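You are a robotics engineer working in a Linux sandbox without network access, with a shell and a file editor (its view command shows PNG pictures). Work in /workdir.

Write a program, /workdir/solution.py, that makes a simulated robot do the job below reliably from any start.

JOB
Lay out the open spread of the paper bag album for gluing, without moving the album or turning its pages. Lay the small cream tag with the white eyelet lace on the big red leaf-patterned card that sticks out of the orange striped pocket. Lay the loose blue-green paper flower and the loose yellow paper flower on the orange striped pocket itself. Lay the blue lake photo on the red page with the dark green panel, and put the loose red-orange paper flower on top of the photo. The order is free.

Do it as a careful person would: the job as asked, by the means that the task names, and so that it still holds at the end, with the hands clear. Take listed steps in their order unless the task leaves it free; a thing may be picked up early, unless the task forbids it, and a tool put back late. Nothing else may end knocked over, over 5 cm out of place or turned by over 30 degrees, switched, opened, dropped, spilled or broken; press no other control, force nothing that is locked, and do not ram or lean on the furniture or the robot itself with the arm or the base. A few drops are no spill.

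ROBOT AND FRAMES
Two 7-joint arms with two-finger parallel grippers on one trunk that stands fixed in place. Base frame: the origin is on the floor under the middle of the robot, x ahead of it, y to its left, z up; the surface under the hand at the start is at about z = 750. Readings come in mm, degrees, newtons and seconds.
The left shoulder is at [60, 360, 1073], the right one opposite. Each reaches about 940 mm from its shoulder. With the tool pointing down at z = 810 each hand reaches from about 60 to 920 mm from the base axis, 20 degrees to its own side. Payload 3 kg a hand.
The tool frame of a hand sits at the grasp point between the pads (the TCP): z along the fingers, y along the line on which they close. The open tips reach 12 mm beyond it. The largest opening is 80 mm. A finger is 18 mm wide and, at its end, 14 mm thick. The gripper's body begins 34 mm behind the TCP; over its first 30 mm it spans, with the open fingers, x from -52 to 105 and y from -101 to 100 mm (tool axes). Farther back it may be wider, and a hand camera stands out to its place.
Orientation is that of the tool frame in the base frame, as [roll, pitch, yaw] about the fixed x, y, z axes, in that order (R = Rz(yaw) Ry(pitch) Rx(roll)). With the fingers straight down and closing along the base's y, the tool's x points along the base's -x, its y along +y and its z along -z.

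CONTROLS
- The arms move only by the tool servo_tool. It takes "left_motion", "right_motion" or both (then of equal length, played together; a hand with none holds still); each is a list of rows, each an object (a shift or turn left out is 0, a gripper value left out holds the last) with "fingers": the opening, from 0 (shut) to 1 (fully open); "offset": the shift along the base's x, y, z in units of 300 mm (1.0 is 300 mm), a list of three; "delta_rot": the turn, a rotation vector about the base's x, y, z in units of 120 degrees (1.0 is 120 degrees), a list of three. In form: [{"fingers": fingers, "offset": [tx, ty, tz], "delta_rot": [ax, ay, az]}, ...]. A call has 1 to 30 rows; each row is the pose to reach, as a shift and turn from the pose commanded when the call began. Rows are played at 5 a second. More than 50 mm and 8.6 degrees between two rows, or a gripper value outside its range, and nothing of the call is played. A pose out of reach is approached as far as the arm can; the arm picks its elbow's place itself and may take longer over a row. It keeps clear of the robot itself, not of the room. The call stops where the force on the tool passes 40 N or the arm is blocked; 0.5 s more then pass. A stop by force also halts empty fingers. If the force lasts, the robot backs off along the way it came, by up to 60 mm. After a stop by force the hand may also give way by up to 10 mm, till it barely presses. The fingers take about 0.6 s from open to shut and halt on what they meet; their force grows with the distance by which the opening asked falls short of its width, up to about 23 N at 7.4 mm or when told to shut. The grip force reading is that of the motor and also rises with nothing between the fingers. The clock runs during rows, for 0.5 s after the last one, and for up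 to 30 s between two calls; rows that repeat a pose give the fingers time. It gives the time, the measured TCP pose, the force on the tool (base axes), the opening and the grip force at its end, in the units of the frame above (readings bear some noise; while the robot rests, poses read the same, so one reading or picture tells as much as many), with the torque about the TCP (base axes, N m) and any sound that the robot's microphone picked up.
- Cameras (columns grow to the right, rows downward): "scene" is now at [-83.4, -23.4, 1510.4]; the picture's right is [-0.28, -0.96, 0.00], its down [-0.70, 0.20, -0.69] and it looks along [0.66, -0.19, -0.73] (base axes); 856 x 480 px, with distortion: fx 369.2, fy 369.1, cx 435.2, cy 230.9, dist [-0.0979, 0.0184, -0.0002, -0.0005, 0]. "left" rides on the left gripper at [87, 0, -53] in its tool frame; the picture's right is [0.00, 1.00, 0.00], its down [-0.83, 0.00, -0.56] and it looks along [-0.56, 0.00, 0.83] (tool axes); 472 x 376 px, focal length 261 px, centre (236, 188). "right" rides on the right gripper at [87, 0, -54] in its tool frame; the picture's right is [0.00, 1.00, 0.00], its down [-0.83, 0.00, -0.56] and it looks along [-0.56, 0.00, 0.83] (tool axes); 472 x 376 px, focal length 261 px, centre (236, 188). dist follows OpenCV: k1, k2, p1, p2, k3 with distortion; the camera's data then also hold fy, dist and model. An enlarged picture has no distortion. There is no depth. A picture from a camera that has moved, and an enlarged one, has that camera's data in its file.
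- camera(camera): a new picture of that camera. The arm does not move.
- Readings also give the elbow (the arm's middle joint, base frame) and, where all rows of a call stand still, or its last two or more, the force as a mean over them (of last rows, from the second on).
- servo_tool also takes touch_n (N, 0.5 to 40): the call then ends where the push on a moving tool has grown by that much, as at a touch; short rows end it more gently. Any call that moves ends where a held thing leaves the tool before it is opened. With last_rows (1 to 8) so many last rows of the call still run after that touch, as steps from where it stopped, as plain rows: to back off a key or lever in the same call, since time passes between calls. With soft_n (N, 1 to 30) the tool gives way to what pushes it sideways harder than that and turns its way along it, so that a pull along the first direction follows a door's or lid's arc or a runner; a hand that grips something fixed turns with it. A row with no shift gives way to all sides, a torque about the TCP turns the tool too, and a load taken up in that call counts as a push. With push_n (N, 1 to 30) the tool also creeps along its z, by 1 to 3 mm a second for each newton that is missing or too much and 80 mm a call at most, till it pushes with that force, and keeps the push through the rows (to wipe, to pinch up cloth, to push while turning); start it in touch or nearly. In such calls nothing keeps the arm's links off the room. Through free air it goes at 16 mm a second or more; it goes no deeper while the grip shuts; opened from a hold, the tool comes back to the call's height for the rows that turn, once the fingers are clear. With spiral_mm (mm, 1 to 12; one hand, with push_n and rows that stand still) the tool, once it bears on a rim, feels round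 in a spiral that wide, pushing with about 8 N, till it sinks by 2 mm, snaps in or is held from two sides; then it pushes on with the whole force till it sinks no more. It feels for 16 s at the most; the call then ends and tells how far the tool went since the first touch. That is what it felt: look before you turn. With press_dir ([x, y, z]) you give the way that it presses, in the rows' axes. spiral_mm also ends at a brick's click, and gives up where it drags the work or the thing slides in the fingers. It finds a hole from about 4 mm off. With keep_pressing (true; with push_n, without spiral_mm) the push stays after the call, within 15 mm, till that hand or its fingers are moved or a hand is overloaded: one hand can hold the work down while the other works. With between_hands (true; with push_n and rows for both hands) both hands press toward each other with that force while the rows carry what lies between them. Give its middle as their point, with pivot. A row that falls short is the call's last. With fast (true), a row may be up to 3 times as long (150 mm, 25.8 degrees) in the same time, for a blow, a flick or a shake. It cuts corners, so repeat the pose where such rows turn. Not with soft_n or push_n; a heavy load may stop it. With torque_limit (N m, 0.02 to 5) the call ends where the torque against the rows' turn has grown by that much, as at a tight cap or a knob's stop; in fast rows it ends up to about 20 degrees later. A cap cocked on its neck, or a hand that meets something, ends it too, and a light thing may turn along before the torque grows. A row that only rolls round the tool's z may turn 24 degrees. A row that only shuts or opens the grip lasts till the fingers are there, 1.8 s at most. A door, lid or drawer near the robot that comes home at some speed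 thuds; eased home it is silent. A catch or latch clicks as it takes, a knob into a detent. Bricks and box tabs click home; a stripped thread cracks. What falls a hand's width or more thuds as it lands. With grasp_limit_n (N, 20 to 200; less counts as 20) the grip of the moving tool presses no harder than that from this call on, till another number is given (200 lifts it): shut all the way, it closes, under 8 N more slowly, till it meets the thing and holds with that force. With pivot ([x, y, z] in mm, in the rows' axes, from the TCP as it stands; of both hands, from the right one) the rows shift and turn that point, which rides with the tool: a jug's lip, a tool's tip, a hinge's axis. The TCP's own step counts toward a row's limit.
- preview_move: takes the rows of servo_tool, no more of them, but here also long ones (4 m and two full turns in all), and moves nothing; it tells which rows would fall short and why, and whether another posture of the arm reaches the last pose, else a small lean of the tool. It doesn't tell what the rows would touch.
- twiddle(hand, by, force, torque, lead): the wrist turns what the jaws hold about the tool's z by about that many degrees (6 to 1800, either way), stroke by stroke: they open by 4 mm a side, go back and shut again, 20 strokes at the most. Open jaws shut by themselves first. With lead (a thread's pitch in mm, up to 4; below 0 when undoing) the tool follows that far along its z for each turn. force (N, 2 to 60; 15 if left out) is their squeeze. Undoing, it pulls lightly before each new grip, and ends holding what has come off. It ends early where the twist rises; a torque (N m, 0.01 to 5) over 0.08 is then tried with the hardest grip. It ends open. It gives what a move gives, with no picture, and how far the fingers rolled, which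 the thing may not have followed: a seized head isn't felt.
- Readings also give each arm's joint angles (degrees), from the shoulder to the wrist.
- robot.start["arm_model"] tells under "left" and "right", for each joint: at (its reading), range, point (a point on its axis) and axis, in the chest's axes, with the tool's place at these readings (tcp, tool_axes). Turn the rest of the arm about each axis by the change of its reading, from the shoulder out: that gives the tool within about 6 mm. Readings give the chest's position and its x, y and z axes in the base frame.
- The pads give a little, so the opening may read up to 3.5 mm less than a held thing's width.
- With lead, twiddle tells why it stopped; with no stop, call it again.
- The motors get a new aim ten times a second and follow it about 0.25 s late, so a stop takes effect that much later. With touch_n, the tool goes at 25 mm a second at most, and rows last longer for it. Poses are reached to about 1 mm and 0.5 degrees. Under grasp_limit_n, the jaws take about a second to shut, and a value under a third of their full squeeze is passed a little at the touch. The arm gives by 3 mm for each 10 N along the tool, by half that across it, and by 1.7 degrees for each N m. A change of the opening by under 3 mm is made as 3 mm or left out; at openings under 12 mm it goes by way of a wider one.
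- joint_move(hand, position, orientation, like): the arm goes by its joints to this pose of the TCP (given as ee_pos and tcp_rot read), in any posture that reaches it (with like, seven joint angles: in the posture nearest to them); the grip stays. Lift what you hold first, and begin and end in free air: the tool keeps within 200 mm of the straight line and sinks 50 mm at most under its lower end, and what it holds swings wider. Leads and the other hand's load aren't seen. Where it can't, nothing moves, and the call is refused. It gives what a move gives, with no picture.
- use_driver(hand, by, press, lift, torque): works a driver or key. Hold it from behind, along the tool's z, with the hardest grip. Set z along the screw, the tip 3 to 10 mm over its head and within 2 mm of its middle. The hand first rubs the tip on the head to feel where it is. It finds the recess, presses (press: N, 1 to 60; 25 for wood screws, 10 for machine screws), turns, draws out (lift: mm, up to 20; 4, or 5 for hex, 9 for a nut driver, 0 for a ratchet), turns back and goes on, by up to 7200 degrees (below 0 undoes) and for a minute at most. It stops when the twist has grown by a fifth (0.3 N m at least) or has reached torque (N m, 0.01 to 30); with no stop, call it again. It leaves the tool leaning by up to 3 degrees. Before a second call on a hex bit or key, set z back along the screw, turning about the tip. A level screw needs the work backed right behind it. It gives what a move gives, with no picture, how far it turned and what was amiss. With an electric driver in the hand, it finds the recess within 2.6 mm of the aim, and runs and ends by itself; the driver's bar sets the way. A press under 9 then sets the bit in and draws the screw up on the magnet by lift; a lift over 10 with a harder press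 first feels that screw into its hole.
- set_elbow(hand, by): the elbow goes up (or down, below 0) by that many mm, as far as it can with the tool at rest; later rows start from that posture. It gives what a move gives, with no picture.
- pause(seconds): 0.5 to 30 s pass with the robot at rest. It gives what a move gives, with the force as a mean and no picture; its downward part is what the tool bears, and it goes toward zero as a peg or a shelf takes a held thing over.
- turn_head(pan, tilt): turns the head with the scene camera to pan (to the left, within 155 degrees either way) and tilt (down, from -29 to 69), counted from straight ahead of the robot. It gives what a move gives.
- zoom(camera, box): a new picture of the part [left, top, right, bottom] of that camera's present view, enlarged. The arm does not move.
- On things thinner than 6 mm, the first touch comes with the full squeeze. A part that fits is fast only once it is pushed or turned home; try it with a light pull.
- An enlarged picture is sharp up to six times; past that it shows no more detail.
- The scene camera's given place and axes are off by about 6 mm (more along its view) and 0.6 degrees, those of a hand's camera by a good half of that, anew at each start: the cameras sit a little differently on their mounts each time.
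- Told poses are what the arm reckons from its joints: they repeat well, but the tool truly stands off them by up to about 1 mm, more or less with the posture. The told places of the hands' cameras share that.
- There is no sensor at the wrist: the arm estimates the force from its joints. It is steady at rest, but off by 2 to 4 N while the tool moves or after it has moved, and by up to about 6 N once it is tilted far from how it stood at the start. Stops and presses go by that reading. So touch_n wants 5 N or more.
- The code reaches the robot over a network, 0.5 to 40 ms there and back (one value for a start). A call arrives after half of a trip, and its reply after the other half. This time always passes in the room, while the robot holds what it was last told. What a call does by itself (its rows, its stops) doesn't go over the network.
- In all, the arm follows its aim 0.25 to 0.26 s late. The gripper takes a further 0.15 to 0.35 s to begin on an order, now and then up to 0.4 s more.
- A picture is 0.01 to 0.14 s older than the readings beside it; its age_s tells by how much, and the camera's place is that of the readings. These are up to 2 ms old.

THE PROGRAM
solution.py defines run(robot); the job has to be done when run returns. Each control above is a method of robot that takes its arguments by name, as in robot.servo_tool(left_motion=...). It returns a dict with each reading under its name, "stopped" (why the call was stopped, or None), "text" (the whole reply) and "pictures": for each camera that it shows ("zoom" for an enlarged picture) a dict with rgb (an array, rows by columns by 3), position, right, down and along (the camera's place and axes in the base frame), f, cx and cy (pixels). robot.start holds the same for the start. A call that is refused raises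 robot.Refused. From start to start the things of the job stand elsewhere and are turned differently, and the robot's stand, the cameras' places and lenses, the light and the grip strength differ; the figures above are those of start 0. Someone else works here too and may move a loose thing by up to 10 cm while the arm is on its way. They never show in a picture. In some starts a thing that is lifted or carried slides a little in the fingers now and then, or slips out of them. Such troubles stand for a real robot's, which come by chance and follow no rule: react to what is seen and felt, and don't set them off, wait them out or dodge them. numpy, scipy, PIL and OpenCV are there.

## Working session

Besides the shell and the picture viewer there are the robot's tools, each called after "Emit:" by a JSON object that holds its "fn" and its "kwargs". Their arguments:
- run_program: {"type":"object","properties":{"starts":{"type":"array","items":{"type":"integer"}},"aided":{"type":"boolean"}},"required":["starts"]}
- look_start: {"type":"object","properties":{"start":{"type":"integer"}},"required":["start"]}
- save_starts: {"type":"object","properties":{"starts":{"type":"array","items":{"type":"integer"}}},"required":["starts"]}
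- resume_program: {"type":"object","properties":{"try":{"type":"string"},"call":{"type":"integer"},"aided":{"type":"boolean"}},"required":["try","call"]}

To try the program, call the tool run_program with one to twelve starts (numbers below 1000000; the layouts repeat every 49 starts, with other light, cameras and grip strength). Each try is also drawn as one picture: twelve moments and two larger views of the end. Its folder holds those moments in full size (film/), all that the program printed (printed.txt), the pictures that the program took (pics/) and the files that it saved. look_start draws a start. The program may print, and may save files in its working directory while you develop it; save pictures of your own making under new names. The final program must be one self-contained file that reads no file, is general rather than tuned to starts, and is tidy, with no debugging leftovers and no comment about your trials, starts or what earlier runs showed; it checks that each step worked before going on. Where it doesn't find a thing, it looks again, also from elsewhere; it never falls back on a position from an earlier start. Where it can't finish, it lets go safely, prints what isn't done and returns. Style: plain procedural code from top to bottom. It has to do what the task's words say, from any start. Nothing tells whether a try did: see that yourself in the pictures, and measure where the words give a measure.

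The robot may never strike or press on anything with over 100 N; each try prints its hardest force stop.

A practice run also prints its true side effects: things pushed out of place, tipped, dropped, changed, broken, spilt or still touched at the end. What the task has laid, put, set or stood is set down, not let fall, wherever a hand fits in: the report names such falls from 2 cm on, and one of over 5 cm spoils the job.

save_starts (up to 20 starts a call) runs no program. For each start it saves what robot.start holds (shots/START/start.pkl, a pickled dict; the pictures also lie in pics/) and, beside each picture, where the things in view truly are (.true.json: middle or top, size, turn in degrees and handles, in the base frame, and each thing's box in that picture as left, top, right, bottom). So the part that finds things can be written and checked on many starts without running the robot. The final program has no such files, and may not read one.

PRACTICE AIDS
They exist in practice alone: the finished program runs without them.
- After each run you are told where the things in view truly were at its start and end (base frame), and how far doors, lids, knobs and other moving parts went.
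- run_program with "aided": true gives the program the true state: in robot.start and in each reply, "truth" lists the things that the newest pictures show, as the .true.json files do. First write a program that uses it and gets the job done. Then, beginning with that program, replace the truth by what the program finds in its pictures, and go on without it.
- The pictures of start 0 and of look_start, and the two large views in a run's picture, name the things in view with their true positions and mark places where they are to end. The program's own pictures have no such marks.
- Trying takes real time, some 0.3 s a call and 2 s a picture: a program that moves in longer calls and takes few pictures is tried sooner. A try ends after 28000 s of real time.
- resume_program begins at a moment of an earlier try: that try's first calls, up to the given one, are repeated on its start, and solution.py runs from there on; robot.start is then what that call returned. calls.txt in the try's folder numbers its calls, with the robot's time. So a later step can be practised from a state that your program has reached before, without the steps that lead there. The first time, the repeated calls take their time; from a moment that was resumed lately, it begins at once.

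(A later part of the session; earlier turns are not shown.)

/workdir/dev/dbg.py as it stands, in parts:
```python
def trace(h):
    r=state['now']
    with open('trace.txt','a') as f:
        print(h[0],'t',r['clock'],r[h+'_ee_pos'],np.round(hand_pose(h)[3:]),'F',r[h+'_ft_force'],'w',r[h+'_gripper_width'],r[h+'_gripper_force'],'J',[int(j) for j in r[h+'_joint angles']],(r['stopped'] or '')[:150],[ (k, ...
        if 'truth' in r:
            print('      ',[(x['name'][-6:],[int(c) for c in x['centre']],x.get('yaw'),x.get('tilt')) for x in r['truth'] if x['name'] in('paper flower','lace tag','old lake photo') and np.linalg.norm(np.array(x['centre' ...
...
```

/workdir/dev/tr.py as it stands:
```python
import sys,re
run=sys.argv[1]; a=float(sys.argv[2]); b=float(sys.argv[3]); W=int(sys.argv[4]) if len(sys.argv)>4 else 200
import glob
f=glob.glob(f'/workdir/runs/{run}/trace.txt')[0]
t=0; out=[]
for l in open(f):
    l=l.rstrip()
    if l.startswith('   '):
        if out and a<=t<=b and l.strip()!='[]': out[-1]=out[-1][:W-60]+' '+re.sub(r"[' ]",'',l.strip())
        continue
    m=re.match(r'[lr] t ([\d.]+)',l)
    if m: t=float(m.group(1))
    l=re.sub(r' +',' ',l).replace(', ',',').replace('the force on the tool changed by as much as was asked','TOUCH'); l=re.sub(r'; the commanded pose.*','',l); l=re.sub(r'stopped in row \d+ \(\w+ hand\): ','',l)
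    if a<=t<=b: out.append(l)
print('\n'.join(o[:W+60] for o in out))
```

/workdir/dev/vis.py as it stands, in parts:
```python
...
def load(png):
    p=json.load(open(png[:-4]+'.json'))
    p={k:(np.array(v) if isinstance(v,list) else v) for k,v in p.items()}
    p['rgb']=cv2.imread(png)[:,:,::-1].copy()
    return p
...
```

Emit:
{"fn": "run_program", "kwargs": {"starts": [13,17,18,20,22,23,24,25,26,28,29], "aided": true}}

```text
start 13: the program ran to its end; ended at 244 s after 139 calls; force stops 1, the hardest at 40 N; side effects: none; picture: runs/024_start13/film.png
truly, at the start (base frame, mm): paper flower middle [617.0, 158.0, 752.0], turned -132.0 degrees; striped album page middle [810.0, -33.0, 782.0], turned to -0.0 degrees (shut 0.0, open 180.0); lace tag middle [434.0, -259.0, 751.0], turned 159.0 degrees; floral pull-out card middle [854.0, -112.0, 784.0], turned -66.0 degrees; old lake photo middle [538.0, 134.0, 750.0], turned -94.0 degrees; red album page middle [744.0, 113.0, 766.0], turned to 180.5 degrees (shut 0.0, open 180.0); paper flower middle [518.0, -245.0, 752.0], turned -36.0 degrees; paper flower middle [482.0, -156.0, 752.0], turned 20.0 degrees; journal card middle [735.0, 129.0, 766.0], turned 114.0 degrees; album tie middle [743.0, 231.0, 752.0]; album cover middle [742.0, 113.0, 756.0], turned to 180.5 degrees (shut 0.0, open 180.0); album tie middle [762.0, 223.0, 752.0]; eyelet lace middle [383.0, -241.0, 754.0], its own corners [[413.0, -238.0, 759.0], [367.0, -217.0, 754.0], [352.0, -243.0, 754.0], [403.0, -266.0, 757.0]], 72% lying open; chipboard card middle [695.0, 345.0, 750.0], turned -87.0 degrees; chipboard card middle [790.0, 350.0, 750.0], turned -94.0 degrees; olive album page middle [807.0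, -33.0, 773.0], turned to -0.0 degrees (shut 0.0, open 180.0)
truly, at the end (base frame, mm): paper flower middle [824.0, -12.0, 790.0], turned -119.0 degrees; striped album page middle [810.0, -33.0, 782.0], turned to -0.0 degrees (shut 0.0, open 180.0); lace tag middle [836.0, -96.0, 786.0], turned -162.0 degrees; floral pull-out card middle [854.0, -111.0, 784.0], turned -66.0 degrees; old lake photo middle [734.0, 108.0, 769.0], turned 113.0 degrees; red album page middle [743.0, 113.0, 766.0], turned to 180.5 degrees (shut 0.0, open 180.0); paper flower middle [782.0, -30.0, 790.0], turned -25.0 degrees; paper flower middle [735.0, 108.0, 772.0], turned 69.0 degrees; colored pencil middle [485.0, 734.0, 753.0], turned -117.0 degrees; rubber stamp middle [675.0, -475.0, 764.0], turned -84.0 degrees; colored pencil middle [498.0, 801.0, 753.0], turned -103.0 degrees; embosser crank middle [697.0, -740.0, 867.0], turned to 0.0 degrees (shut 0.0, open 1800.0); torn blotted tag middle [678.0, 615.0, 750.0], turned -76.0 degrees; chipboard tag middle [685.0, 480.0, 750.0], turned -2.0 degrees; colored pencil middle [506.0, 844.0, 753.0], turned -97.0 degrees; chipboard offcut middle [492.0, -848.0, 752.0], turned -42.0 degrees
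truly, parts that move: striped album page turns from 0 (shut) to 180 (open) degrees: -0 at the start, -0 to -0 on the way, -0 at the end; red album page turns from 0 (shut) to 180 (open) degrees: 180.5 at the start, 180.5 to 180.5 on the way, 180.5 at the end; album cover turns from 0 (shut) to 180 (open) degrees: 180.5 at the start, 180.2 to 180.5 on the way, 180.5 at the end; olive album page turns from 0 (shut) to 180 (open) degrees: -0 at the start, -0 to -0 on the way, -0 at the end; embosser crank turns from 0 (shut) to 1800 (open) degrees: 0 at the start, 0 to 0 on the way, 0 at the end; brown album page turns from 0 (shut) to 180 (open) degrees: -0 at the start, -0 to -0 on the way, -0 at the end
All five things lie in their places.

start 17: the program ran to its end; ended at 294 s after 161 calls; force stops 1, the hardest at 40 N; side effects: none; picture: runs/024_start17/film.png
truly, at the start (base frame, mm): paper flower middle [448.0, 184.0, 752.0], turned -150.0 degrees; striped album page middle [810.0, -33.0, 782.0], turned to -0.0 degrees (shut 0.0, open 180.0); lace tag middle [566.0, -312.0, 751.0], turned -143.0 degrees; floral pull-out card middle [854.0, -112.0, 784.0], turned -66.0 degrees; old lake photo middle [447.0, 438.0, 750.0], turned 106.0 degrees; red album page middle [744.0, 113.0, 766.0], turned to 180.5 degrees (shut 0.0, open 180.0); paper flower middle [408.0, -312.0, 752.0], turned -29.0 degrees; paper flower middle [490.0, -136.0, 752.0], turned 50.0 degrees; eyelet lace middle [524.0, -346.0, 754.0], its own corners [[537.0, -319.0, 759.0], [495.0, -347.0, 754.0], [509.0, -373.0, 755.0], [556.0, -342.0, 757.0]], 72% lying open; chipboard card middle [695.0, 345.0, 750.0], turned -87.0 degrees; album tie middle [743.0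, 231.0, 752.0]; album tie middle [762.0, 223.0, 752.0]; rubber stamp middle [675.0, -475.0, 764.0], turned -84.0 degrees; chipboard card middle [790.0, 350.0, 750.0], turned -94.0 degrees; chipboard tag middle [685.0, 480.0, 750.0], turned -2.0 degrees; journal card middle [735.0, 129.0, 766.0], turned 114.0 degrees
truly, at the end (base frame, mm): paper flower middle [825.0, -18.0, 790.0], turned 180.0 degrees; striped album page middle [810.0, -33.0, 782.0], turned to -0.0 degrees (shut 0.0, open 180.0); lace tag middle [838.0, -102.0, 786.0], turned -165.0 degrees; floral pull-out card middle [854.0, -111.0, 784.0], turned -66.0 degrees; old lake photo middle [739.0, 109.0, 769.0], turned 113.0 degrees; red album page middle [744.0, 113.0, 766.0], turned to 180.5 degrees (shut 0.0, open 180.0); paper flower middle [782.0, -37.0, 790.0], turned -12.0 degrees; paper flower middle [745.0, 105.0, 772.0], turned 98.0 degrees; colored pencil middle [485.0, 734.0, 753.0], turned -117.0 degrees; rubber stamp middle [675.0, -475.0, 764.0], turned -84.0 degrees; colored pencil middle [498.0, 801.0, 753.0], turned -103.0 degrees; embosser crank middle [697.0, -740.0, 867.0], turned to 0.0 degrees (shut 0.0, open 1800.0); torn blotted tag middle [678.0, 615.0, 750.0], turned -76.0 degrees; chipboard tag middle [685.0, 480.0, 750.0], turned -2.0 degrees; colored pencil middle [506.0, 844.0, 753.0], turned -97.0 degrees; chipboard offcut middle [492.0, -848.0, 752.0], turned -42.0 degrees
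truly, parts that move: striped album page turns from 0 (shut) to 180 (open) degrees: -0 at the start, -0 to -0 on the way, -0 at the end; red album page turns from 0 (shut) to 180 (open) degrees: 180.5 at the start, 180.5 to 180.5 on the way, 180.5 at the end; embosser crank turns from 0 (shut) to 1800 (open) degrees: 0 at the start, 0 to 0 on the way, 0 at the end; album cover turns from 0 (shut) to 180 (open) degrees: 180.5 at the start, 180.1 to 180.5 on the way, 180.5 at the end; olive album page turns from 0 (shut) to 180 (open) degrees: -0 at the start, -0 to -0 on the way, -0 at the end; brown album page turns from 0 (shut) to 180 (open) degrees: -0 at the start, -0 to -0 on the way, -0 at the end; hole punch lever turns from 0 (shut) to 22 (open) degrees: -0 at the start, -0 to -0 on the way, -0 at the end
photo: stopped in row 10 (left hand): the force on the tool passed its limit at 40 N (the readings are from after the stop); the commanded pose is now the measured one
All five things lie in their places.

start 18: the program ran to its end; ended at 248 s after 139 calls; force stops 0; side effects: none; picture: runs/024_start18/film.png
truly, at the start (base frame, mm): paper flower middle [428.0, -17.0, 752.0], turned -28.0 degrees; striped album page middle [810.0, -33.0, 782.0], turned to -0.0 degrees (shut 0.0, open 180.0); lace tag middle [498.0, -485.0, 751.0], turned 139.0 degrees; floral pull-out card middle [854.0, -111.0, 784.0], turned -66.0 degrees; old lake photo middle [414.0, 279.0, 750.0], turned -156.0 degrees; red album page middle [744.0, 113.0, 766.0], turned to 180.5 degrees (shut 0.0, open 180.0); paper flower middle [557.0, -219.0, 752.0], turned 107.0 degrees; paper flower middle [624.0, 162.0, 752.0], turned 23.0 degrees; journal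 card middle [735.0, 130.0, 766.0], turned 114.0 degrees; album tie middle [743.0, 231.0, 752.0]; album cover middle [742.0, 113.0, 756.0], turned to 180.5 degrees (shut 0.0, open 180.0); album tie middle [762.0, 224.0, 752.0]; chipboard card middle [695.0, 345.0, 750.0], turned -87.0 degrees; chipboard card middle [790.0, 350.0, 750.0], turned -94.0 degrees; album tie middle [759.0, -157.0, 753.0]; olive album page middle [807.0, -33.0, 773.0], turned to -0.0 degrees (shut 0.0, open 180.0)
truly, at the end (base frame, mm): paper flower middle [822.0, -10.0, 790.0], turned -47.0 degrees; striped album page middle [810.0, -33.0, 782.0], turned to -0.0 degrees (shut 0.0, open 180.0); lace tag middle [836.0, -94.0, 786.0], turned -171.0 degrees; floral pull-out card middle [854.0, -111.0, 784.0], turned -66.0 degrees; old lake photo middle [735.0, 109.0, 769.0], turned 114.0 degrees; red album page middle [744.0, 113.0, 766.0], turned to 180.5 degrees (shut 0.0, open 180.0); paper flower middle [782.0, -28.0, 790.0], turned 117.0 degrees; paper flower middle [734.0, 112.0, 772.0], turned 40.0 degrees; colored pencil middle [485.0, 734.0, 753.0], turned -117.0 degrees; rubber stamp middle [675.0, -475.0, 764.0], turned -84.0 degrees; colored pencil middle [498.0, 801.0, 753.0], turned -103.0 degrees; embosser crank middle [698.0, -740.0, 867.0], turned to 0.0 degrees (shut 0.0, open 1800.0); torn blotted tag middle [678.0, 615.0, 750.0], turned -76.0 degrees; chipboard tag middle [685.0, 480.0, 750.0], turned -2.0 degrees; colored pencil middle [505.0, 845.0, 753.0], turned -97.0 degrees; chipboard offcut middle [492.0, -848.0, 752.0], turned -42.0 degrees
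truly, parts that move: striped album page turns from 0 (shut) to 180 (open) degrees: -0 at the start, -0 to -0 on the way, -0 at the end; red album page turns from 0 (shut) to 180 (open) degrees: 180.5 at the start, 180.5 to 180.5 on the way, 180.5 at the end; album cover turns from 0 (shut) to 180 (open) degrees: 180.5 at the start, 179.8 to 180.5 on the way, 180.5 at the end; olive album page turns from 0 (shut) to 180 (open) degrees: -0 at the start, -0 to -0 on the way, -0 at the end; embosser crank turns from 0 (shut) to 1800 (open) degrees: 0 at the start, 0 to 0 on the way, 0 at the end; brown album page turns from 0 (shut) to 180 (open) degrees: -0 at the start, -0 to -0 on the way, -0 at the end; top drawer pedestal drawer slides from 0 (shut) to 455 (open) mm: 0 at the start, 0 to 0 on the way, 0 at the end
All five things lie in their places.

start 20: the program ran to its end; ended at 261 s after 140 calls; force stops 0; side effects: none; picture: runs/024_start20/film.png
truly, at the start (base frame, mm): paper flower middle [437.0, 57.0, 752.0], turned -6.0 degrees; striped album page middle [860.0, -33.0, 782.0], turned to -0.0 degrees (shut 0.0, open 180.0); lace tag middle [534.0, -92.0, 751.0], turned 55.0 degrees; floral pull-out card middle [904.0, -112.0, 784.0], turned -66.0 degrees; old lake photo middle [461.0, 359.0, 750.0], turned -1.0 degrees; red album page middle [794.0, 113.0, 766.0], turned to 180.5 degrees (shut 0.0, open 180.0); paper flower middle [509.0, -333.0, 752.0], turned 2.0 degrees; paper flower middle [678.0, 97.0, 752.0], turned 62.0 degrees; eyelet lace middle [563.0, -46.0, 754.0], its own corners [[559.0, -76.0, 759.0], [590.0, -36.0, 754.0], [568.0, -16.0, 755.0], [534.0, -60.0, 757.0]], 72% lying open; journal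 card middle [785.0, 129.0, 766.0], turned 114.0 degrees; album tie middle [793.0, 231.0, 752.0]; album cover middle [792.0, 113.0, 756.0], turned to 180.5 degrees (shut 0.0, open 180.0); chipboard card middle [745.0, 345.0, 750.0], turned -87.0 degrees; album tie middle [812.0, 223.0, 752.0]; album tie middle [809.0, -157.0, 753.0]; album tie middle [828.0, -180.0, 753.0]
truly, at the end (base frame, mm): paper flower middle [852.0, -20.0, 790.0], turned -31.0 degrees; striped album page middle [860.0, -32.0, 782.0], turned to -0.0 degrees (shut 0.0, open 180.0); lace tag middle [871.0, -111.0, 786.0], turned -159.0 degrees; floral pull-out card middle [904.0, -111.0, 784.0], turned -66.0 degrees; old lake photo middle [783.0, 109.0, 769.0], turned -66.0 degrees; red album page middle [794.0, 113.0, 766.0], turned to 180.5 degrees (shut 0.0, open 180.0); paper flower middle [808.0, -40.0, 790.0], turned 22.0 degrees; paper flower middle [779.0, 108.0, 772.0], turned 37.0 degrees; colored pencil middle [535.0, 734.0, 753.0], turned -117.0 degrees; colored pencil middle [548.0, 801.0, 753.0], turned -103.0 degrees; rubber stamp middle [725.0, -475.0, 764.0], turned -84.0 degrees; embosser crank middle [747.0, -740.0, 867.0], turned to 0.0 degrees (shut 0.0, open 1800.0); torn blotted tag middle [728.0, 615.0, 750.0], turned -76.0 degrees; chipboard offcut middle [542.0, -848.0, 752.0], turned -42.0 degrees; colored pencil middle [556.0, 844.0, 753.0], turned -97.0 degrees; chipboard offcut middle [540.0, -850.0, 750.0], turned -78.0 degrees
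truly, parts that move: striped album page turns from 0 (shut) to 180 (open) degrees: -0 at the start, -0 to -0 on the way, -0 at the end; red album page turns from 0 (shut) to 180 (open) degrees: 180.5 at the start, 180.5 to 180.5 on the way, 180.5 at the end; album cover turns from 0 (shut) to 180 (open) degrees: 180.5 at the start, 179.7 to 180.5 on the way, 180.5 at the end; embosser crank turns from 0 (shut) to 1800 (open) degrees: 0 at the start, 0 to 0 on the way, 0 at the end; olive album page turns from 0 (shut) to 180 (open) degrees: -0 at the start, -0 to -0 on the way, -0 at the end; brown album page turns from 0 (shut) to 180 (open) degrees: -0 at the start, -0 to -0 on the way, -0 at the end
All five things lie in their places.

start 22: the program ran to its end; ended at 247 s after 145 calls; force stops 0; side effects: none; picture: runs/024_start22/film.png
truly, at the start (base frame, mm): paper flower middle [578.0, -121.0, 752.0], turned 67.0 degrees; striped album page middle [810.0, -33.0, 782.0], turned to -0.0 degrees (shut 0.0, open 180.0); lace tag middle [501.0, -78.0, 751.0], turned 39.0 degrees; floral pull-out card middle [854.0, -112.0, 784.0], turned -66.0 degrees; old lake photo middle [468.0, 122.0, 750.0], turned 16.0 degrees; red album page middle [744.0, 113.0, 766.0], turned to 180.5 degrees (shut 0.0, open 180.0); paper flower middle [480.0, -303.0, 752.0], turned -129.0 degrees; paper flower middle [555.0, -286.0, 752.0], turned 75.0 degrees; rubber stamp middle [675.0, -475.0, 764.0], turned -84.0 degrees; journal card middle [735.0, 129.0, 766.0], turned 114.0 degrees; album cover middle [742.0, 113.0, 756.0], turned to 180.5 degrees (shut 0.0, open 180.0); rubber stamp middle [735.0, -472.0, 764.0], turned -95.0 degrees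; album tie middle [743.0, 231.0, 752.0]; album tie middle [762.0, 223.0, 752.0]; olive album page middle [807.0, -33.0, 773.0], turned to -0.0 degrees (shut 0.0, open 180.0); brown album page middle [808.0, -33.0, 764.0], turned to -0.0 degrees (shut 0.0, open 180.0)
truly, at the end (base frame, mm): paper flower middle [835.0, -14.0, 790.0], turned 67.0 degrees; striped album page middle [810.0, -33.0, 782.0], turned to -0.0 degrees (shut 0.0, open 180.0); lace tag middle [839.0, -85.0, 786.0], turned -149.0 degrees; floral pull-out card middle [854.0, -111.0, 784.0], turned -66.0 degrees; old lake photo middle [744.0, 110.0, 769.0], turned -67.0 degrees; red album page middle [744.0, 113.0, 766.0], turned to 180.5 degrees (shut 0.0, open 180.0); paper flower middle [802.0, -28.0, 790.0], turned -113.0 degrees; paper flower middle [754.0, 111.0, 772.0], turned 89.0 degrees; colored pencil middle [485.0, 734.0, 753.0], turned -117.0 degrees; rubber stamp middle [675.0, -475.0, 764.0], turned -84.0 degrees; colored pencil middle [498.0, 801.0, 753.0], turned -103.0 degrees; embosser crank middle [697.0, -740.0, 867.0], turned to 0.0 degrees (shut 0.0, open 1800.0); torn blotted tag middle [678.0, 615.0, 750.0], turned -76.0 degrees; chipboard tag middle [685.0, 480.0, 750.0], turned -2.0 degrees; colored pencil middle [506.0, 844.0, 753.0], turned -97.0 degrees; chipboard offcut middle [492.0, -848.0, 752.0], turned -42.0 degrees
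truly, parts that move: striped album page turns from 0 (shut) to 180 (open) degrees: -0 at the start, -0 to -0 on the way, -0 at the end; red album page turns from 0 (shut) to 180 (open) degrees: 180.5 at the start, 180.5 to 180.5 on the way, 180.5 at the end; album cover turns from 0 (shut) to 180 (open) degrees: 180.5 at the start, 180.4 to 180.5 on the way, 180.5 at the end; olive album page turns from 0 (shut) to 180 (open) degrees: -0 at the start, -0 to -0 on the way, -0 at the end; brown album page turns from 0 (shut) to 180 (open) degrees: -0 at the start, -0 to -0 on the way, -0 at the end; embosser crank turns from 0 (shut) to 1800 (open) degrees: 0 at the start, 0 to 0 on the way, 0 at the end
All five things lie in their places.

start 23: the program ran to its end; ended at 289 s after 167 calls; force stops 0; side effects: none; picture: runs/024_start23/film.png
truly, at the start (base frame, mm): paper flower middle [522.0, 198.0, 752.0], turned -84.0 degrees; striped album page middle [810.0, -33.0, 782.0], turned to -0.0 degrees (shut 0.0, open 180.0); lace tag middle [570.0, -181.0, 751.0], turned -82.0 degrees; floral pull-out card middle [854.0, -112.0, 784.0], turned -66.0 degrees; old lake photo middle [440.0, 445.0, 750.0], turned 12.0 degrees; red album page middle [744.0, 113.0, 766.0], turned to 180.5 degrees (shut 0.0, open 180.0); paper flower middle [601.0, -295.0, 752.0], turned 160.0 degrees; paper flower middle [383.0, -4.0, 752.0], turned -82.0 degrees; chipboard card middle [695.0, 345.0, 750.0], turned -87.0 degrees; eyelet lace middle [579.0, -234.0, 754.0], its own corners [[562.0, -210.0, 759.0], [566.0, -261.0, 754.0], [596.0, -261.0, 755.0], [592.0, -205.0, 757.0]], 71% lying open; album tie middle [743.0, 231.0, 752.0]; chipboard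 tag middle [685.0, 480.0, 750.0], turned -2.0 degrees; album tie middle [762.0, 223.0, 752.0]; chipboard card middle [790.0, 350.0, 750.0], turned -94.0 degrees; journal card middle [735.0, 129.0, 766.0], turned 114.0 degrees; album cover middle [742.0, 113.0, 756.0], turned to 180.5 degrees (shut 0.0, open 180.0)
truly, at the end (base frame, mm): paper flower middle [827.0, -10.0, 790.0], turned -110.0 degrees; striped album page middle [810.0, -33.0, 782.0], turned to -0.0 degrees (shut 0.0, open 180.0); lace tag middle [844.0, -98.0, 786.0], turned -164.0 degrees; floral pull-out card middle [854.0, -112.0, 784.0], turned -66.0 degrees; old lake photo middle [743.0, 111.0, 769.0], turned -66.0 degrees; red album page middle [744.0, 113.0, 766.0], turned to 180.5 degrees (shut 0.0, open 180.0); paper flower middle [791.0, -26.0, 790.0], turned 177.0 degrees; paper flower middle [746.0, 115.0, 772.0], turned -55.0 degrees; colored pencil middle [485.0, 734.0, 753.0], turned -117.0 degrees; rubber stamp middle [675.0, -475.0, 764.0], turned -84.0 degrees; colored pencil middle [498.0, 801.0, 753.0], turned -103.0 degrees; embosser crank middle [697.0, -740.0, 867.0], turned to 0.0 degrees (shut 0.0, open 1800.0); torn blotted tag middle [678.0, 615.0, 750.0], turned -76.0 degrees; chipboard tag middle [685.0, 480.0, 750.0], turned -2.0 degrees; chipboard offcut middle [492.0, -848.0, 752.0], turned -42.0 degrees; colored pencil middle [506.0, 844.0, 753.0], turned -97.0 degrees
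truly, parts that move: striped album page turns from 0 (shut) to 180 (open) degrees: -0 at the start, -0 to -0 on the way, -0 at the end; red album page turns from 0 (shut) to 180 (open) degrees: 180.5 at the start, 180.5 to 180.5 on the way, 180.5 at the end; album cover turns from 0 (shut) to 180 (open) degrees: 180.5 at the start, 180.5 to 180.5 on the way, 180.5 at the end; embosser crank turns from 0 (shut) to 1800 (open) degrees: 0 at the start, 0 to 0 on the way, 0 at the end; olive album page turns from 0 (shut) to 180 (open) degrees: -0 at the start, -0 to -0 on the way, -0 at the end; brown album page turns from 0 (shut) to 180 (open) degrees: -0 at the start, -0 to -0 on the way, -0 at the end
All five things lie in their places.

start 24: the program ran to its end; ended at 285 s after 169 calls; force stops 0; side effects: none; picture: runs/024_start24/film.png
truly, at the start (base frame, mm): paper flower middle [596.0, 145.0, 752.0], turned -94.0 degrees; striped album page middle [810.0, -83.0, 782.0], turned to -0.0 degrees (shut 0.0, open 180.0); lace tag middle [392.0, -371.0, 751.0], turned -87.0 degrees; floral pull-out card middle [854.0, -162.0, 784.0], turned -66.0 degrees; old lake photo middle [455.0, 222.0, 750.0], turned 25.0 degrees; red album page middle [744.0, 63.0, 766.0], turned to 180.5 degrees (shut 0.0, open 180.0); paper flower middle [479.0, 9.0, 752.0], turned -61.0 degrees; paper flower middle [420.0, 15.0, 752.0], turned 116.0 degrees; chipboard card middle [695.0, 295.0, 750.0], turned -87.0 degrees; album tie middle [743.0, 181.0, 752.0]; album tie middle [759.0, -207.0, 753.0]; album tie middle [762.0, 173.0, 752.0]; journal card middle [735.0, 79.0, 766.0], turned 114.0 degrees; album tie middle [778.0, -230.0, 753.0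]; album cover middle [742.0, 63.0, 756.0], turned to 180.5 degrees (shut 0.0, open 180.0); eyelet lace middle [397.0, -425.0, 754.0], its own corners [[382.0, -399.0, 759.0], [382.0, -450.0, 754.0], [411.0, -452.0, 755.0], [412.0, -396.0, 757.0]], 72% lying open
truly, at the end (base frame, mm): paper flower middle [825.0, -64.0, 790.0], turned -117.0 degrees; striped album page middle [810.0, -83.0, 782.0], turned to -0.0 degrees (shut 0.0, open 180.0); lace tag middle [840.0, -143.0, 786.0], turned -158.0 degrees; floral pull-out card middle [854.0, -162.0, 784.0], turned -66.0 degrees; old lake photo middle [734.0, 58.0, 769.0], turned -66.0 degrees; red album page middle [744.0, 63.0, 766.0], turned to 180.5 degrees (shut 0.0, open 180.0); paper flower middle [783.0, -83.0, 790.0], turned -52.0 degrees; paper flower middle [735.0, 57.0, 772.0], turned 116.0 degrees; colored pencil middle [485.0, 684.0, 753.0], turned -117.0 degrees; colored pencil middle [498.0, 751.0, 753.0], turned -103.0 degrees; rubber stamp middle [675.0, -525.0, 764.0], turned -84.0 degrees; colored pencil middle [506.0, 794.0, 753.0], turned -97.0 degrees; torn blotted tag middle [678.0, 565.0, 750.0], turned -76.0 degrees; chipboard tag middle [685.0, 430.0, 750.0], turned -2.0 degrees; embosser crank middle [697.0, -790.0, 867.0], turned to 0.0 degrees (shut 0.0, open 1800.0); rubber stamp middle [735.0, -522.0, 764.0], turned -95.0 degrees
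truly, parts that move: striped album page turns from 0 (shut) to 180 (open) degrees: -0 at the start, -0 to -0 on the way, -0 at the end; red album page turns from 0 (shut) to 180 (open) degrees: 180.5 at the start, 180.5 to 180.5 on the way, 180.5 at the end; album cover turns from 0 (shut) to 180 (open) degrees: 180.5 at the start, 180.5 to 180.5 on the way, 180.5 at the end; olive album page turns from 0 (shut) to 180 (open) degrees: -0 at the start, -0 to -0 on the way, -0 at the end; brown album page turns from 0 (shut) to 180 (open) degrees: -0 at the start, -0 to -0 on the way, -0 at the end; embosser crank turns from 0 (shut) to 1800 (open) degrees: 0 at the start, 0 to 0 on the way, 0 at the end
All five things lie in their places.

start 25: the program ran to its end; ended at 275 s after 154 calls; force stops 0; side effects: none; picture: runs/024_start25/film.png
truly, at the start (base frame, mm): paper flower middle [453.0, 118.0, 752.0], turned -140.0 degrees; striped album page middle [810.0, 17.0, 782.0], turned to -0.0 degrees (shut 0.0, open 180.0); lace tag middle [499.0, -185.0, 751.0], turned -53.0 degrees; floral pull-out card middle [854.0, -62.0, 784.0], turned -66.0 degrees; old lake photo middle [499.0, 396.0, 750.0], turned -5.0 degrees; red album page middle [744.0, 163.0, 766.0], turned to 180.5 degrees (shut 0.0, open 180.0); paper flower middle [616.0, -21.0, 752.0], turned 12.0 degrees; paper flower middle [574.0, 105.0, 752.0], turned -168.0 degrees; eyelet lace middle [533.0, -227.0, 754.0], its own corners [[506.0, -214.0, 759.0], [534.0, -256.0, 754.0], [560.0, -242.0, 755.0], [529.0, -195.0, 757.0]], 72% lying open; album tie middle [759.0, -107.0, 753.0]; chipboard card middle [695.0, 395.0, 750.0], turned -87.0 degrees; album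 tie middle [778.0, -130.0, 753.0]; grid craft mat middle [809.0, -129.0, 751.0], turned -90.0 degrees; album tie middle [743.0, 281.0, 752.0]; rubber stamp middle [675.0, -425.0, 764.0], turned -84.0 degrees; journal card middle [735.0, 179.0, 766.0], turned 114.0 degrees
truly, at the end (base frame, mm): paper flower middle [818.0, 34.0, 790.0], turned -109.0 degrees; striped album page middle [810.0, 17.0, 782.0], turned to -0.0 degrees (shut 0.0, open 180.0); lace tag middle [836.0, -52.0, 786.0], turned -159.0 degrees; floral pull-out card middle [855.0, -61.0, 784.0], turned -66.0 degrees; old lake photo middle [735.0, 158.0, 769.0], turned -66.0 degrees; red album page middle [743.0, 162.0, 766.0], turned to 180.5 degrees (shut 0.0, open 180.0); paper flower middle [774.0, 14.0, 790.0], turned 45.0 degrees; paper flower middle [731.0, 158.0, 772.0], turned -143.0 degrees; embosser crank middle [697.0, -690.0, 867.0], turned to 0.0 degrees (shut 0.0, open 1800.0); colored pencil middle [485.0, 784.0, 753.0], turned -117.0 degrees; chipboard offcut middle [492.0, -798.0, 752.0], turned -42.0 degrees; chipboard offcut middle [490.0, -800.0, 750.0], turned -78.0 degrees; chipboard tag middle [685.0, 530.0, 750.0], turned -2.0 degrees; rubber stamp middle [675.0, -425.0, 764.0], turned -84.0 degrees; chipboard offcut middle [502.0, -808.0, 751.0], turned -112.0 degrees; torn blotted tag middle [678.0, 665.0, 750.0], turned -76.0 degrees
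truly, parts that move: striped album page turns from 0 (shut) to 180 (open) degrees: -0 at the start, -0 to -0 on the way, -0 at the end; red album page turns from 0 (shut) to 180 (open) degrees: 180.5 at the start, 180.5 to 180.5 on the way, 180.5 at the end; olive album page turns from 0 (shut) to 180 (open) degrees: -0 at the start, -0 to -0 on the way, -0 at the end; embosser crank turns from 0 (shut) to 1800 (open) degrees: 0 at the start, 0 to 0 on the way, 0 at the end; album cover turns from 0 (shut) to 180 (open) degrees: 180.5 at the start, 179.5 to 180.5 on the way, 180.5 at the end; brown album page turns from 0 (shut) to 180 (open) degrees: -0 at the start, -0 to -0 on the way, -0 at the end
All five things lie in their places.

start 26: the program ran to its end; ended at 250 s after 139 calls; force stops 0; side effects: none; picture: runs/024_start26/film.png
truly, at the start (base frame, mm): paper flower middle [451.0, 153.0, 752.0], turned 33.0 degrees; striped album page middle [810.0, -33.0, 782.0], turned to -0.0 degrees (shut 0.0, open 180.0); lace tag middle [451.0, -347.0, 751.0], turned -5.0 degrees; floral pull-out card middle [854.0, -111.0, 784.0], turned -66.0 degrees; old lake photo middle [505.0, 59.0, 750.0], turned 95.0 degrees; red album page middle [744.0, 113.0, 766.0], turned to 180.5 degrees (shut 0.0, open 180.0); paper flower middle [550.0, -68.0, 752.0], turned -171.0 degrees; paper flower middle [452.0, -83.0, 752.0], turned 76.0 degrees; journal card middle [735.0, 130.0, 766.0], turned 114.0 degrees; eyelet lace middle [505.0, -349.0, 754.0], its own corners [[477.0, -360.0, 759.0], [528.0, -367.0, 754.0], [534.0, -338.0, 755.0], [479.0, -331.0, 757.0]], 72% lying open; album tie middle [743.0, 231.0, 752.0]; album tie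 middle [762.0, 224.0, 752.0]; album cover middle [742.0, 113.0, 756.0], turned to 180.5 degrees (shut 0.0, open 180.0); chipboard card middle [695.0, 345.0, 750.0], turned -87.0 degrees; chipboard card middle [790.0, 350.0, 750.0], turned -94.0 degrees; chipboard tag middle [685.0, 480.0, 750.0], turned -2.0 degrees
truly, at the end (base frame, mm): paper flower middle [813.0, -13.0, 790.0], turned 5.0 degrees; striped album page middle [810.0, -33.0, 782.0], turned to -0.0 degrees (shut 0.0, open 180.0); lace tag middle [827.0, -97.0, 786.0], turned -159.0 degrees; floral pull-out card middle [854.0, -111.0, 784.0], turned -66.0 degrees; old lake photo middle [733.0, 104.0, 769.0], turned 113.0 degrees; red album page middle [744.0, 113.0, 766.0], turned to 180.5 degrees (shut 0.0, open 180.0); paper flower middle [766.0, -34.0, 790.0], turned -177.0 degrees; paper flower middle [723.0, 99.0, 772.0], turned 124.0 degrees; colored pencil middle [485.0, 734.0, 753.0], turned -117.0 degrees; rubber stamp middle [675.0, -475.0, 764.0], turned -84.0 degrees; colored pencil middle [498.0, 801.0, 753.0], turned -103.0 degrees; embosser crank middle [698.0, -740.0, 867.0], turned to 0.0 degrees (shut 0.0, open 1800.0); torn blotted tag middle [678.0, 615.0, 750.0], turned -76.0 degrees; chipboard tag middle [685.0, 480.0, 750.0], turned -2.0 degrees; chipboard offcut middle [492.0, -848.0, 752.0], turned -42.0 degrees; colored pencil middle [505.0, 845.0, 753.0], turned -97.0 degrees
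truly, parts that move: striped album page turns from 0 (shut) to 180 (open) degrees: -0 at the start, -0 to -0 on the way, -0 at the end; red album page turns from 0 (shut) to 180 (open) degrees: 180.5 at the start, 180.5 to 180.5 on the way, 180.5 at the end; album cover turns from 0 (shut) to 180 (open) degrees: 180.5 at the start, 179.7 to 180.5 on the way, 180.5 at the end; embosser crank turns from 0 (shut) to 1800 (open) degrees: 0 at the start, 0 to 0 on the way, 0 at the end; olive album page turns from 0 (shut) to 180 (open) degrees: -0 at the start, -0 to -0 on the way, -0 at the end; brown album page turns from 0 (shut) to 180 (open) degrees: -0 at the start, -0 to -0 on the way, -0 at the end
All five things lie in their places.

start 28: the program ran to its end; ended at 266 s after 144 calls; force stops 0; side effects: none; picture: runs/024_start28/film.png
truly, at the start (base frame, mm): paper flower middle [429.0, 107.0, 752.0], turned 89.0 degrees; striped album page middle [860.0, -33.0, 782.0], turned to -0.0 degrees (shut 0.0, open 180.0); lace tag middle [634.0, -148.0, 751.0], turned -172.0 degrees; floral pull-out card middle [904.0, -112.0, 784.0], turned -66.0 degrees; old lake photo middle [598.0, 410.0, 750.0], turned -54.0 degrees; red album page middle [794.0, 113.0, 766.0], turned to 180.5 degrees (shut 0.0, open 180.0); paper flower middle [494.0, -37.0, 752.0], turned -53.0 degrees; paper flower middle [650.0, -281.0, 752.0], turned -178.0 degrees; eyelet lace middle [581.0, -157.0, 754.0], its own corners [[605.0, -140.0, 759.0], [555.0, -144.0, 754.0], [554.0, -174.0, 755.0], [610.0, -170.0, 757.0]], 72% lying open; chipboard card middle [745.0, 345.0, 750.0], turned -87.0 degrees; album tie middle [793.0, 231.0, 752.0]; rubber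 stamp middle [725.0, -475.0, 764.0], turned -84.0 degrees; chipboard tag middle [735.0, 480.0, 750.0], turned -2.0 degrees; album tie middle [812.0, 223.0, 752.0]; journal card middle [785.0, 129.0, 766.0], turned 114.0 degrees; album tie middle [809.0, -157.0, 753.0]
truly, at the end (base frame, mm): paper flower middle [851.0, -16.0, 790.0], turned 60.0 degrees; striped album page middle [860.0, -33.0, 782.0], turned to -0.0 degrees (shut 0.0, open 180.0); lace tag middle [864.0, -99.0, 786.0], turned -172.0 degrees; floral pull-out card middle [904.0, -111.0, 784.0], turned -66.0 degrees; old lake photo middle [783.0, 111.0, 769.0], turned -67.0 degrees; red album page middle [794.0, 113.0, 766.0], turned to 180.5 degrees (shut 0.0, open 180.0); paper flower middle [805.0, -37.0, 790.0], turned -67.0 degrees; paper flower middle [780.0, 115.0, 772.0], turned -152.0 degrees; colored pencil middle [535.0, 734.0, 753.0], turned -117.0 degrees; colored pencil middle [548.0, 801.0, 753.0], turned -103.0 degrees; rubber stamp middle [725.0, -475.0, 764.0], turned -84.0 degrees; embosser crank middle [747.0, -740.0, 867.0], turned to 0.0 degrees (shut 0.0, open 1800.0); torn blotted tag middle [728.0, 615.0, 750.0], turned -76.0 degrees; chipboard offcut middle [542.0, -848.0, 752.0], turned -42.0 degrees; colored pencil middle [556.0, 844.0, 753.0], turned -97.0 degrees; chipboard tag middle [735.0, 480.0, 750.0], turned -2.0 degrees
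truly, parts that move: striped album page turns from 0 (shut) to 180 (open) degrees: -0 at the start, -0 to -0 on the way, -0 at the end; red album page turns from 0 (shut) to 180 (open) degrees: 180.5 at the start, 180.5 to 180.5 on the way, 180.5 at the end; embosser crank turns from 0 (shut) to 1800 (open) degrees: 0 at the start, 0 to 0 on the way, 0 at the end; album cover turns from 0 (shut) to 180 (open) degrees: 180.5 at the start, 179.6 to 180.5 on the way, 180.5 at the end; olive album page turns from 0 (shut) to 180 (open) degrees: -0 at the start, -0 to -0 on the way, -0 at the end; brown album page turns from 0 (shut) to 180 (open) degrees: -0 at the start, -0 to -0 on the way, -0 at the end
All five things lie in their places.

start 29: the program ran to its end; ended at 278 s after 159 calls; force stops 0; side effects: none; picture: runs/024_start29/film.png
truly, at the start (base frame, mm): paper flower middle [577.0, -31.0, 752.0], turned -82.0 degrees; striped album page middle [810.0, 17.0, 782.0], turned to -0.0 degrees (shut 0.0, open 180.0); lace tag middle [480.0, -215.0, 751.0], turned -14.0 degrees; floral pull-out card middle [854.0, -62.0, 784.0], turned -66.0 degrees; old lake photo middle [531.0, 283.0, 750.0], turned 161.0 degrees; red album page middle [744.0, 163.0, 766.0], turned to 180.5 degrees (shut 0.0, open 180.0); paper flower middle [467.0, -61.0, 752.0], turned 51.0 degrees; paper flower middle [423.0, 76.0, 752.0], turned -137.0 degrees; eyelet lace middle [532.0, -226.0, 754.0], its own corners [[504.0, -233.0, 759.0], [552.0, -248.0, 754.0], [563.0, -220.0, 755.0], [510.0, -203.0, 757.0]], 72% lying open; chipboard card middle [695.0, 395.0, 750.0], turned -87.0 degrees; album tie middle [743.0, 281.0, 752.0]; journal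 card middle [735.0, 179.0, 766.0], turned 114.0 degrees; album tie middle [762.0, 273.0, 752.0]; album cover middle [742.0, 163.0, 756.0], turned to 180.5 degrees (shut 0.0, open 180.0); album tie middle [759.0, -107.0, 753.0]; album tie middle [778.0, -130.0, 753.0]
truly, at the end (base frame, mm): paper flower middle [833.0, 39.0, 790.0], turned -45.0 degrees; striped album page middle [810.0, 17.0, 782.0], turned to -0.0 degrees (shut 0.0, open 180.0); lace tag middle [846.0, -33.0, 786.0], turned -170.0 degrees; floral pull-out card middle [854.0, -61.0, 784.0], turned -66.0 degrees; old lake photo middle [744.0, 164.0, 769.0], turned 113.0 degrees; red album page middle [744.0, 163.0, 766.0], turned to 180.5 degrees (shut 0.0, open 180.0); paper flower middle [800.0, 25.0, 793.0], turned 97.0 degrees; paper flower middle [750.0, 167.0, 772.0], turned -102.0 degrees; embosser crank middle [697.0, -690.0, 867.0], turned to 0.0 degrees (shut 0.0, open 1800.0); colored pencil middle [485.0, 784.0, 753.0], turned -117.0 degrees; chipboard offcut middle [492.0, -798.0, 752.0], turned -42.0 degrees; chipboard offcut middle [490.0, -800.0, 750.0], turned -78.0 degrees; rubber stamp middle [675.0, -425.0, 764.0], turned -84.0 degrees; chipboard tag middle [685.0, 530.0, 750.0], turned -2.0 degrees; chipboard offcut middle [502.0, -808.0, 751.0], turned -112.0 degrees; torn blotted tag middle [678.0, 665.0, 750.0], turned -76.0 degrees
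truly, parts that move: striped album page turns from 0 (shut) to 180 (open) degrees: -0 at the start, -0 to -0 on the way, -0 at the end; red album page turns from 0 (shut) to 180 (open) degrees: 180.5 at the start, 180.5 to 180.5 on the way, 180.5 at the end; album cover turns from 0 (shut) to 180 (open) degrees: 180.5 at the start, 179.4 to 180.5 on the way, 180.5 at the end; embosser crank turns from 0 (shut) to 1800 (open) degrees: 0 at the start, 0 to 0 on the way, 0 at the end; olive album page turns from 0 (shut) to 180 (open) degrees: -0 at the start, -0 to -0 on the way, -0 at the end; brown album page turns from 0 (shut) to 180 (open) degrees: -0 at the start, -0 to -0 on the way, -0 at the end
All five things lie in their places.
```

```bash
cd /workdir && cat > dev/t10.py <<'E'
import glob,re,numpy as np,sys
np.set_printoptions(precision=1,suppress=True)
A=[];B=[];C=[];D=[]
for d in sorted(glob.glob('runs/0*')):
    if d<'runs/'+(sys.argv[1] if len(sys.argv)>1 else '019') or d[5:8] in('021','022'): continue
    T=open(d+'/trace.txt').read()
    m=re.search(r'middle:\[(.*?)\].*?panel:\[(.*?)\]',T); mid=np.array(m.group(1).split(),float); pan=np.array(m.group(2).split(),float)
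    E=[np.array(x.split(),float) for x in re.findall(r'## camera error \[(.*?)\]',T)]
    P=np.array([760+50*round((mid[0]+10-760)/50),-33+50*round((mid[1]-13+33)/50)])
    e=E[-1]; s=np.array([e[0],-e[1]])
    A.append(mid-P);B.append(mid+s-P);C.append(pan-P);D.append(pan+s-P)
    print(d[5:],len(E),A[-1],B[-1],C[-1],D[-1]) if len(sys.argv)>2 else 0
for X in (A,B,C,D): print(np.mean(X,0),np.std(X,0),np.min(X,0),np.max(X,0))
E
python3 dev/t10.py; python3 - <<'E'
import json,glob
for f in glob.glob('/workdir/shots/0/pics/*scene*.true.json')+glob.glob('/workdir/shots/0/*scene*.true.json'):
    t=json.load(open(f))
    for x in (t if isinstance(t,list) else t.get('things',t)):
        if any(k in x['name'] for k in ('flower','pocket','card','page','photo','lace')): print({k:v for k,v in x.items() if k not in('box',)})
E
python3 dev/tr.py 024_start17 130 200 150 | grep -n -B6 -A4 "the force on the t" | cut -c1-220 | head -40; grep -h "passed its limit" runs/024*/trace.txt | cut -c1-160
```

```text
[-10.7  12.9] [4.8 2.4] [-20.2   7.9] [ 0.4 17.1]
[-10.   12.6] [2.9 1.5] [-18.2   8.9] [-3.8 15.7]
[-78.3 152.3] [3.7 2.5] [-84.6 148.4] [-70.6 157.2]
[-77.5 152. ] [1.7 1.7] [-80.9 149.5] [-73.8 155.3]
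{'name': 'paper flower', 'centre': [489.0, 13.0, 752.0], 'size': [36.0, 34.0, 5.0], 'yaw': -59.0, 'tilt': 0, 'foot_top_z': [750.0, 755.0]}
{'name': 'striped album page', 'centre': [810.0, -83.0, 782.0], 'handles': [[793.0, -168.0, 782.0]], 'moves': 'turns', 'axis': [-0.91, -0.41, 0.0], 'pivot': [775.0, -10.0, 779.0], 'now': -0.0, 'shut_open': [0.0, 180.0]}
{'name': 'lace tag', 'centre': [601.0, -426.0, 751.0], 'size': [76.0, 40.0, 1.0], 'yaw': 179.0, 'tilt': 0, 'foot_top_z': [750.0, 751.0]}
{'name': 'floral pull-out card', 'centre': [854.0, -161.0, 784.0], 'size': [174.0, 166.0, 1.0], 'yaw': -66.0, 'tilt': 1, 'foot_top_z': [781.0, 787.0], 'handles': [[887.0, -227.0, 782.0]]}
{'name': 'old lake photo', 'centre': [595.0, 125.0, 750.0], 'size': [102.0, 76.0, 1.0], 'yaw': 76.0, 'tilt': 0, 'foot_top_z': [750.0, 751.0]}
{'name': 'red album page', 'centre': [744.0, 63.0, 766.0], 'handles': [[669.0, 109.0, 766.0]], 'moves': 'turns', 'axis': [-0.91, -0.41, 0.0], 'pivot': [775.0, -10.0, 779.0], 'now': 180.5, 'shut_open': [0.0, 180.0]}
{'name': 'paper flower', 'centre': [427.0, -152.0, 752.0], 'size': [36.0, 34.0, 5.0], 'yaw': 84.0, 'tilt': 0, 'foot_top_z': [750.0, 755.0]}
{'name': 'paper flower', 'centre': [508.0, -178.0, 752.0], 'size': [36.0, 34.0, 5.0], 'yaw': 166.0, 'tilt': 0, 'foot_top_z': [750.0, 755.0]}
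{'name': 'eyelet lace', 'centre': [547.0, -427.0, 754.0], 'corners': [[574.0, -413.0, 759.0], [523.0, -409.0, 754.0], [519.0, -439.0, 755.0], [574.0, -443.0, 757.0]], 'top_z': 759.0, 'own_corners': [[574.0, -413.0, 759.0], [523.0, -409.0, 754.0], [519.0, -439.0, 755.0], [574.0, -443.0, 757.0]], 'lies_open': 0.72}
{'name': 'chipboard card', 'centre': [695.0, 295.0, 750.0], 'size': [105.0, 74.0, 1.0], 'yaw': -87.0, 'tilt': 0, 'foot_top_z': [750.0, 751.0]}
{'name': 'journal card', 'centre': [735.0, 80.0, 766.0], 'size': [150.0, 136.0, 1.0], 'yaw': 114.0, 'tilt': 179, 'foot_top_z': [765.0, 767.0], 'handles': [[690.0, 132.0, 765.0]]}
{'name': 'chipboard card', 'centre': [790.0, 300.0, 750.0], 'size': [105.0, 74.0, 1.0], 'yaw': -94.0, 'tilt': 0, 'foot_top_z': [750.0, 751.0]}
r t 47.0 [381.8, -243.9, 762.3] [-21.   0.   0.] F [0.8, -0.4, 2.3] w 45.9 0.1 J [20, 16, 0, 163, 1, 0, 39] stopped in row 19 (right hand): the force on the too
l t 145.2 [446.5, 416.6, 762.1] [-160.    0.    0.] F [-1.5, -0.2, 2.4] w 64.0 0.0 J [0, 19, -4, 154, 14, 5, -179] stopped in row 10 (left hand): the force on t
```

```bash
cd /workdir && grep -v "^   " runs/024_start17/trace.txt | grep -B6 -A12 "passed its limit" | sed 's/stopped in row \([0-9]*\) (left hand): the force on the tool/row \1/' | cut -c1-150
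```

```text
## edge 366.09
l t 136.6 [460.5, 435.1, 880.2] [-164.    0.   -0.] F [-0.1, -1.2, 0.0] w 79.9 0.1 J [3, -2, -14, 155, 0, 26, -174]  
## look {photo:{at:[446.  438.1] yaw:-74.48 size:[98.4 72.5] filled:0.86}}
l t 138.4 [446.4, 437.9, 768.0] [-165.   -0.    0.] F [-1.5, -0.1, 2.3] w 64.0 0.0 J [-2, 18, -6, 154, 12, 7, -185]  
l t 141.9 [446.3, 437.6, 762.3] [-165.   -0.    0.] F [-0.2, -1.6, 1.3] w 64.0 0.0 J [-3, 19, -4, 154, 13, 6, -185] row 15 changed by as much as was a
l t 142.8 [446.8, 438.1, 762.3] [-165.    0.   -0.] F [-1.7, 0.5, 10.3] w 63.8 0.0 J [-4, 20, -4, 153, 13, 6, -186]  
l t 145.2 [446.5, 416.6, 762.1] [-160.    0.    0.] F [-1.5, -0.2, 2.4] w 64.0 0.0 J [0, 19, -4, 154, 14, 5, -179] row 10 passed its limit at 40 N (th
l t 146.9 [446.1, 416.7, 900.5] [-160.    0.    0.] F [-0.1, 0.6, -0.8] w 64.0 0.1 J [5, -8, -14, 157, -4, 30, -165]  
l t 151.4 [399.5, 540.0, 1019.6] [25.  0. -0.] F [0.0, -0.3, -0.8] w 64.0 0.1 J [-27, -25, 0, 152, 0, 52, -3]  
## survey {tag:{at:[ 839.  -104.7] yaw:17.35 score:765.0 size:[73.9 41. ] lace:[ 789.1 -126.3] on:785.0} blue-green flower:{at:[826.5 -19.6] score:0.9
l t 154.9 [391.0, 19.5, 880.3] [ 0. -0.  0.] F [-0.4, 0.3, 0.4] w 64.0 0.0 J [45, 7, 0, 142, 0, 30, 45]  
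## edge 366.59
l t 160.7 [541.2, 454.2, 879.9] [-159.    0.   -0.] F [-1.2, -1.7, 1.3] w 64.0 0.0 J [-10, 9, 0, 139, 0, 31, -170]  
## look {photo:{at:[527.2 457.8] yaw:-68.81 size:[98.2 71.9] filled:0.87}}
l t 162.5 [526.4, 457.0, 768.8] [-159.   -0.   -0.] F [-0.2, 0.5, 1.9] w 64.0 0.0 J [-12, 25, 0, 139, 0, 15, -170]  
l t 165.9 [527.3, 457.8, 762.9] [-159.   -0.   -0.] F [-1.6, -1.2, 1.2] w 64.0 0.0 J [-12, 26, 0, 139, 0, 14, -170] row 14 changed by as much as was a
l t 166.8 [527.6, 457.8, 762.7] [-159.    0.    0.] F [-2.9, -2.3, 12.5] w 64.0 0.0 J [-12, 26, 0, 139, 0, 14, -170]  
l t 173.3 [503.0, 327.4, 762.9] [-139.    0.    0.] F [-2.3, 4.1, 13.5] w 64.0 0.2 J [8, 23, -2, 145, 4, 10, -137]  
l t 179.8 [475.6, 194.9, 762.8] [-117.   -0.   -0.] F [-0.6, 5.5, 12.1] w 64.1 0.4 J [28, 23, -4, 144, 10, 11, -103]  
```

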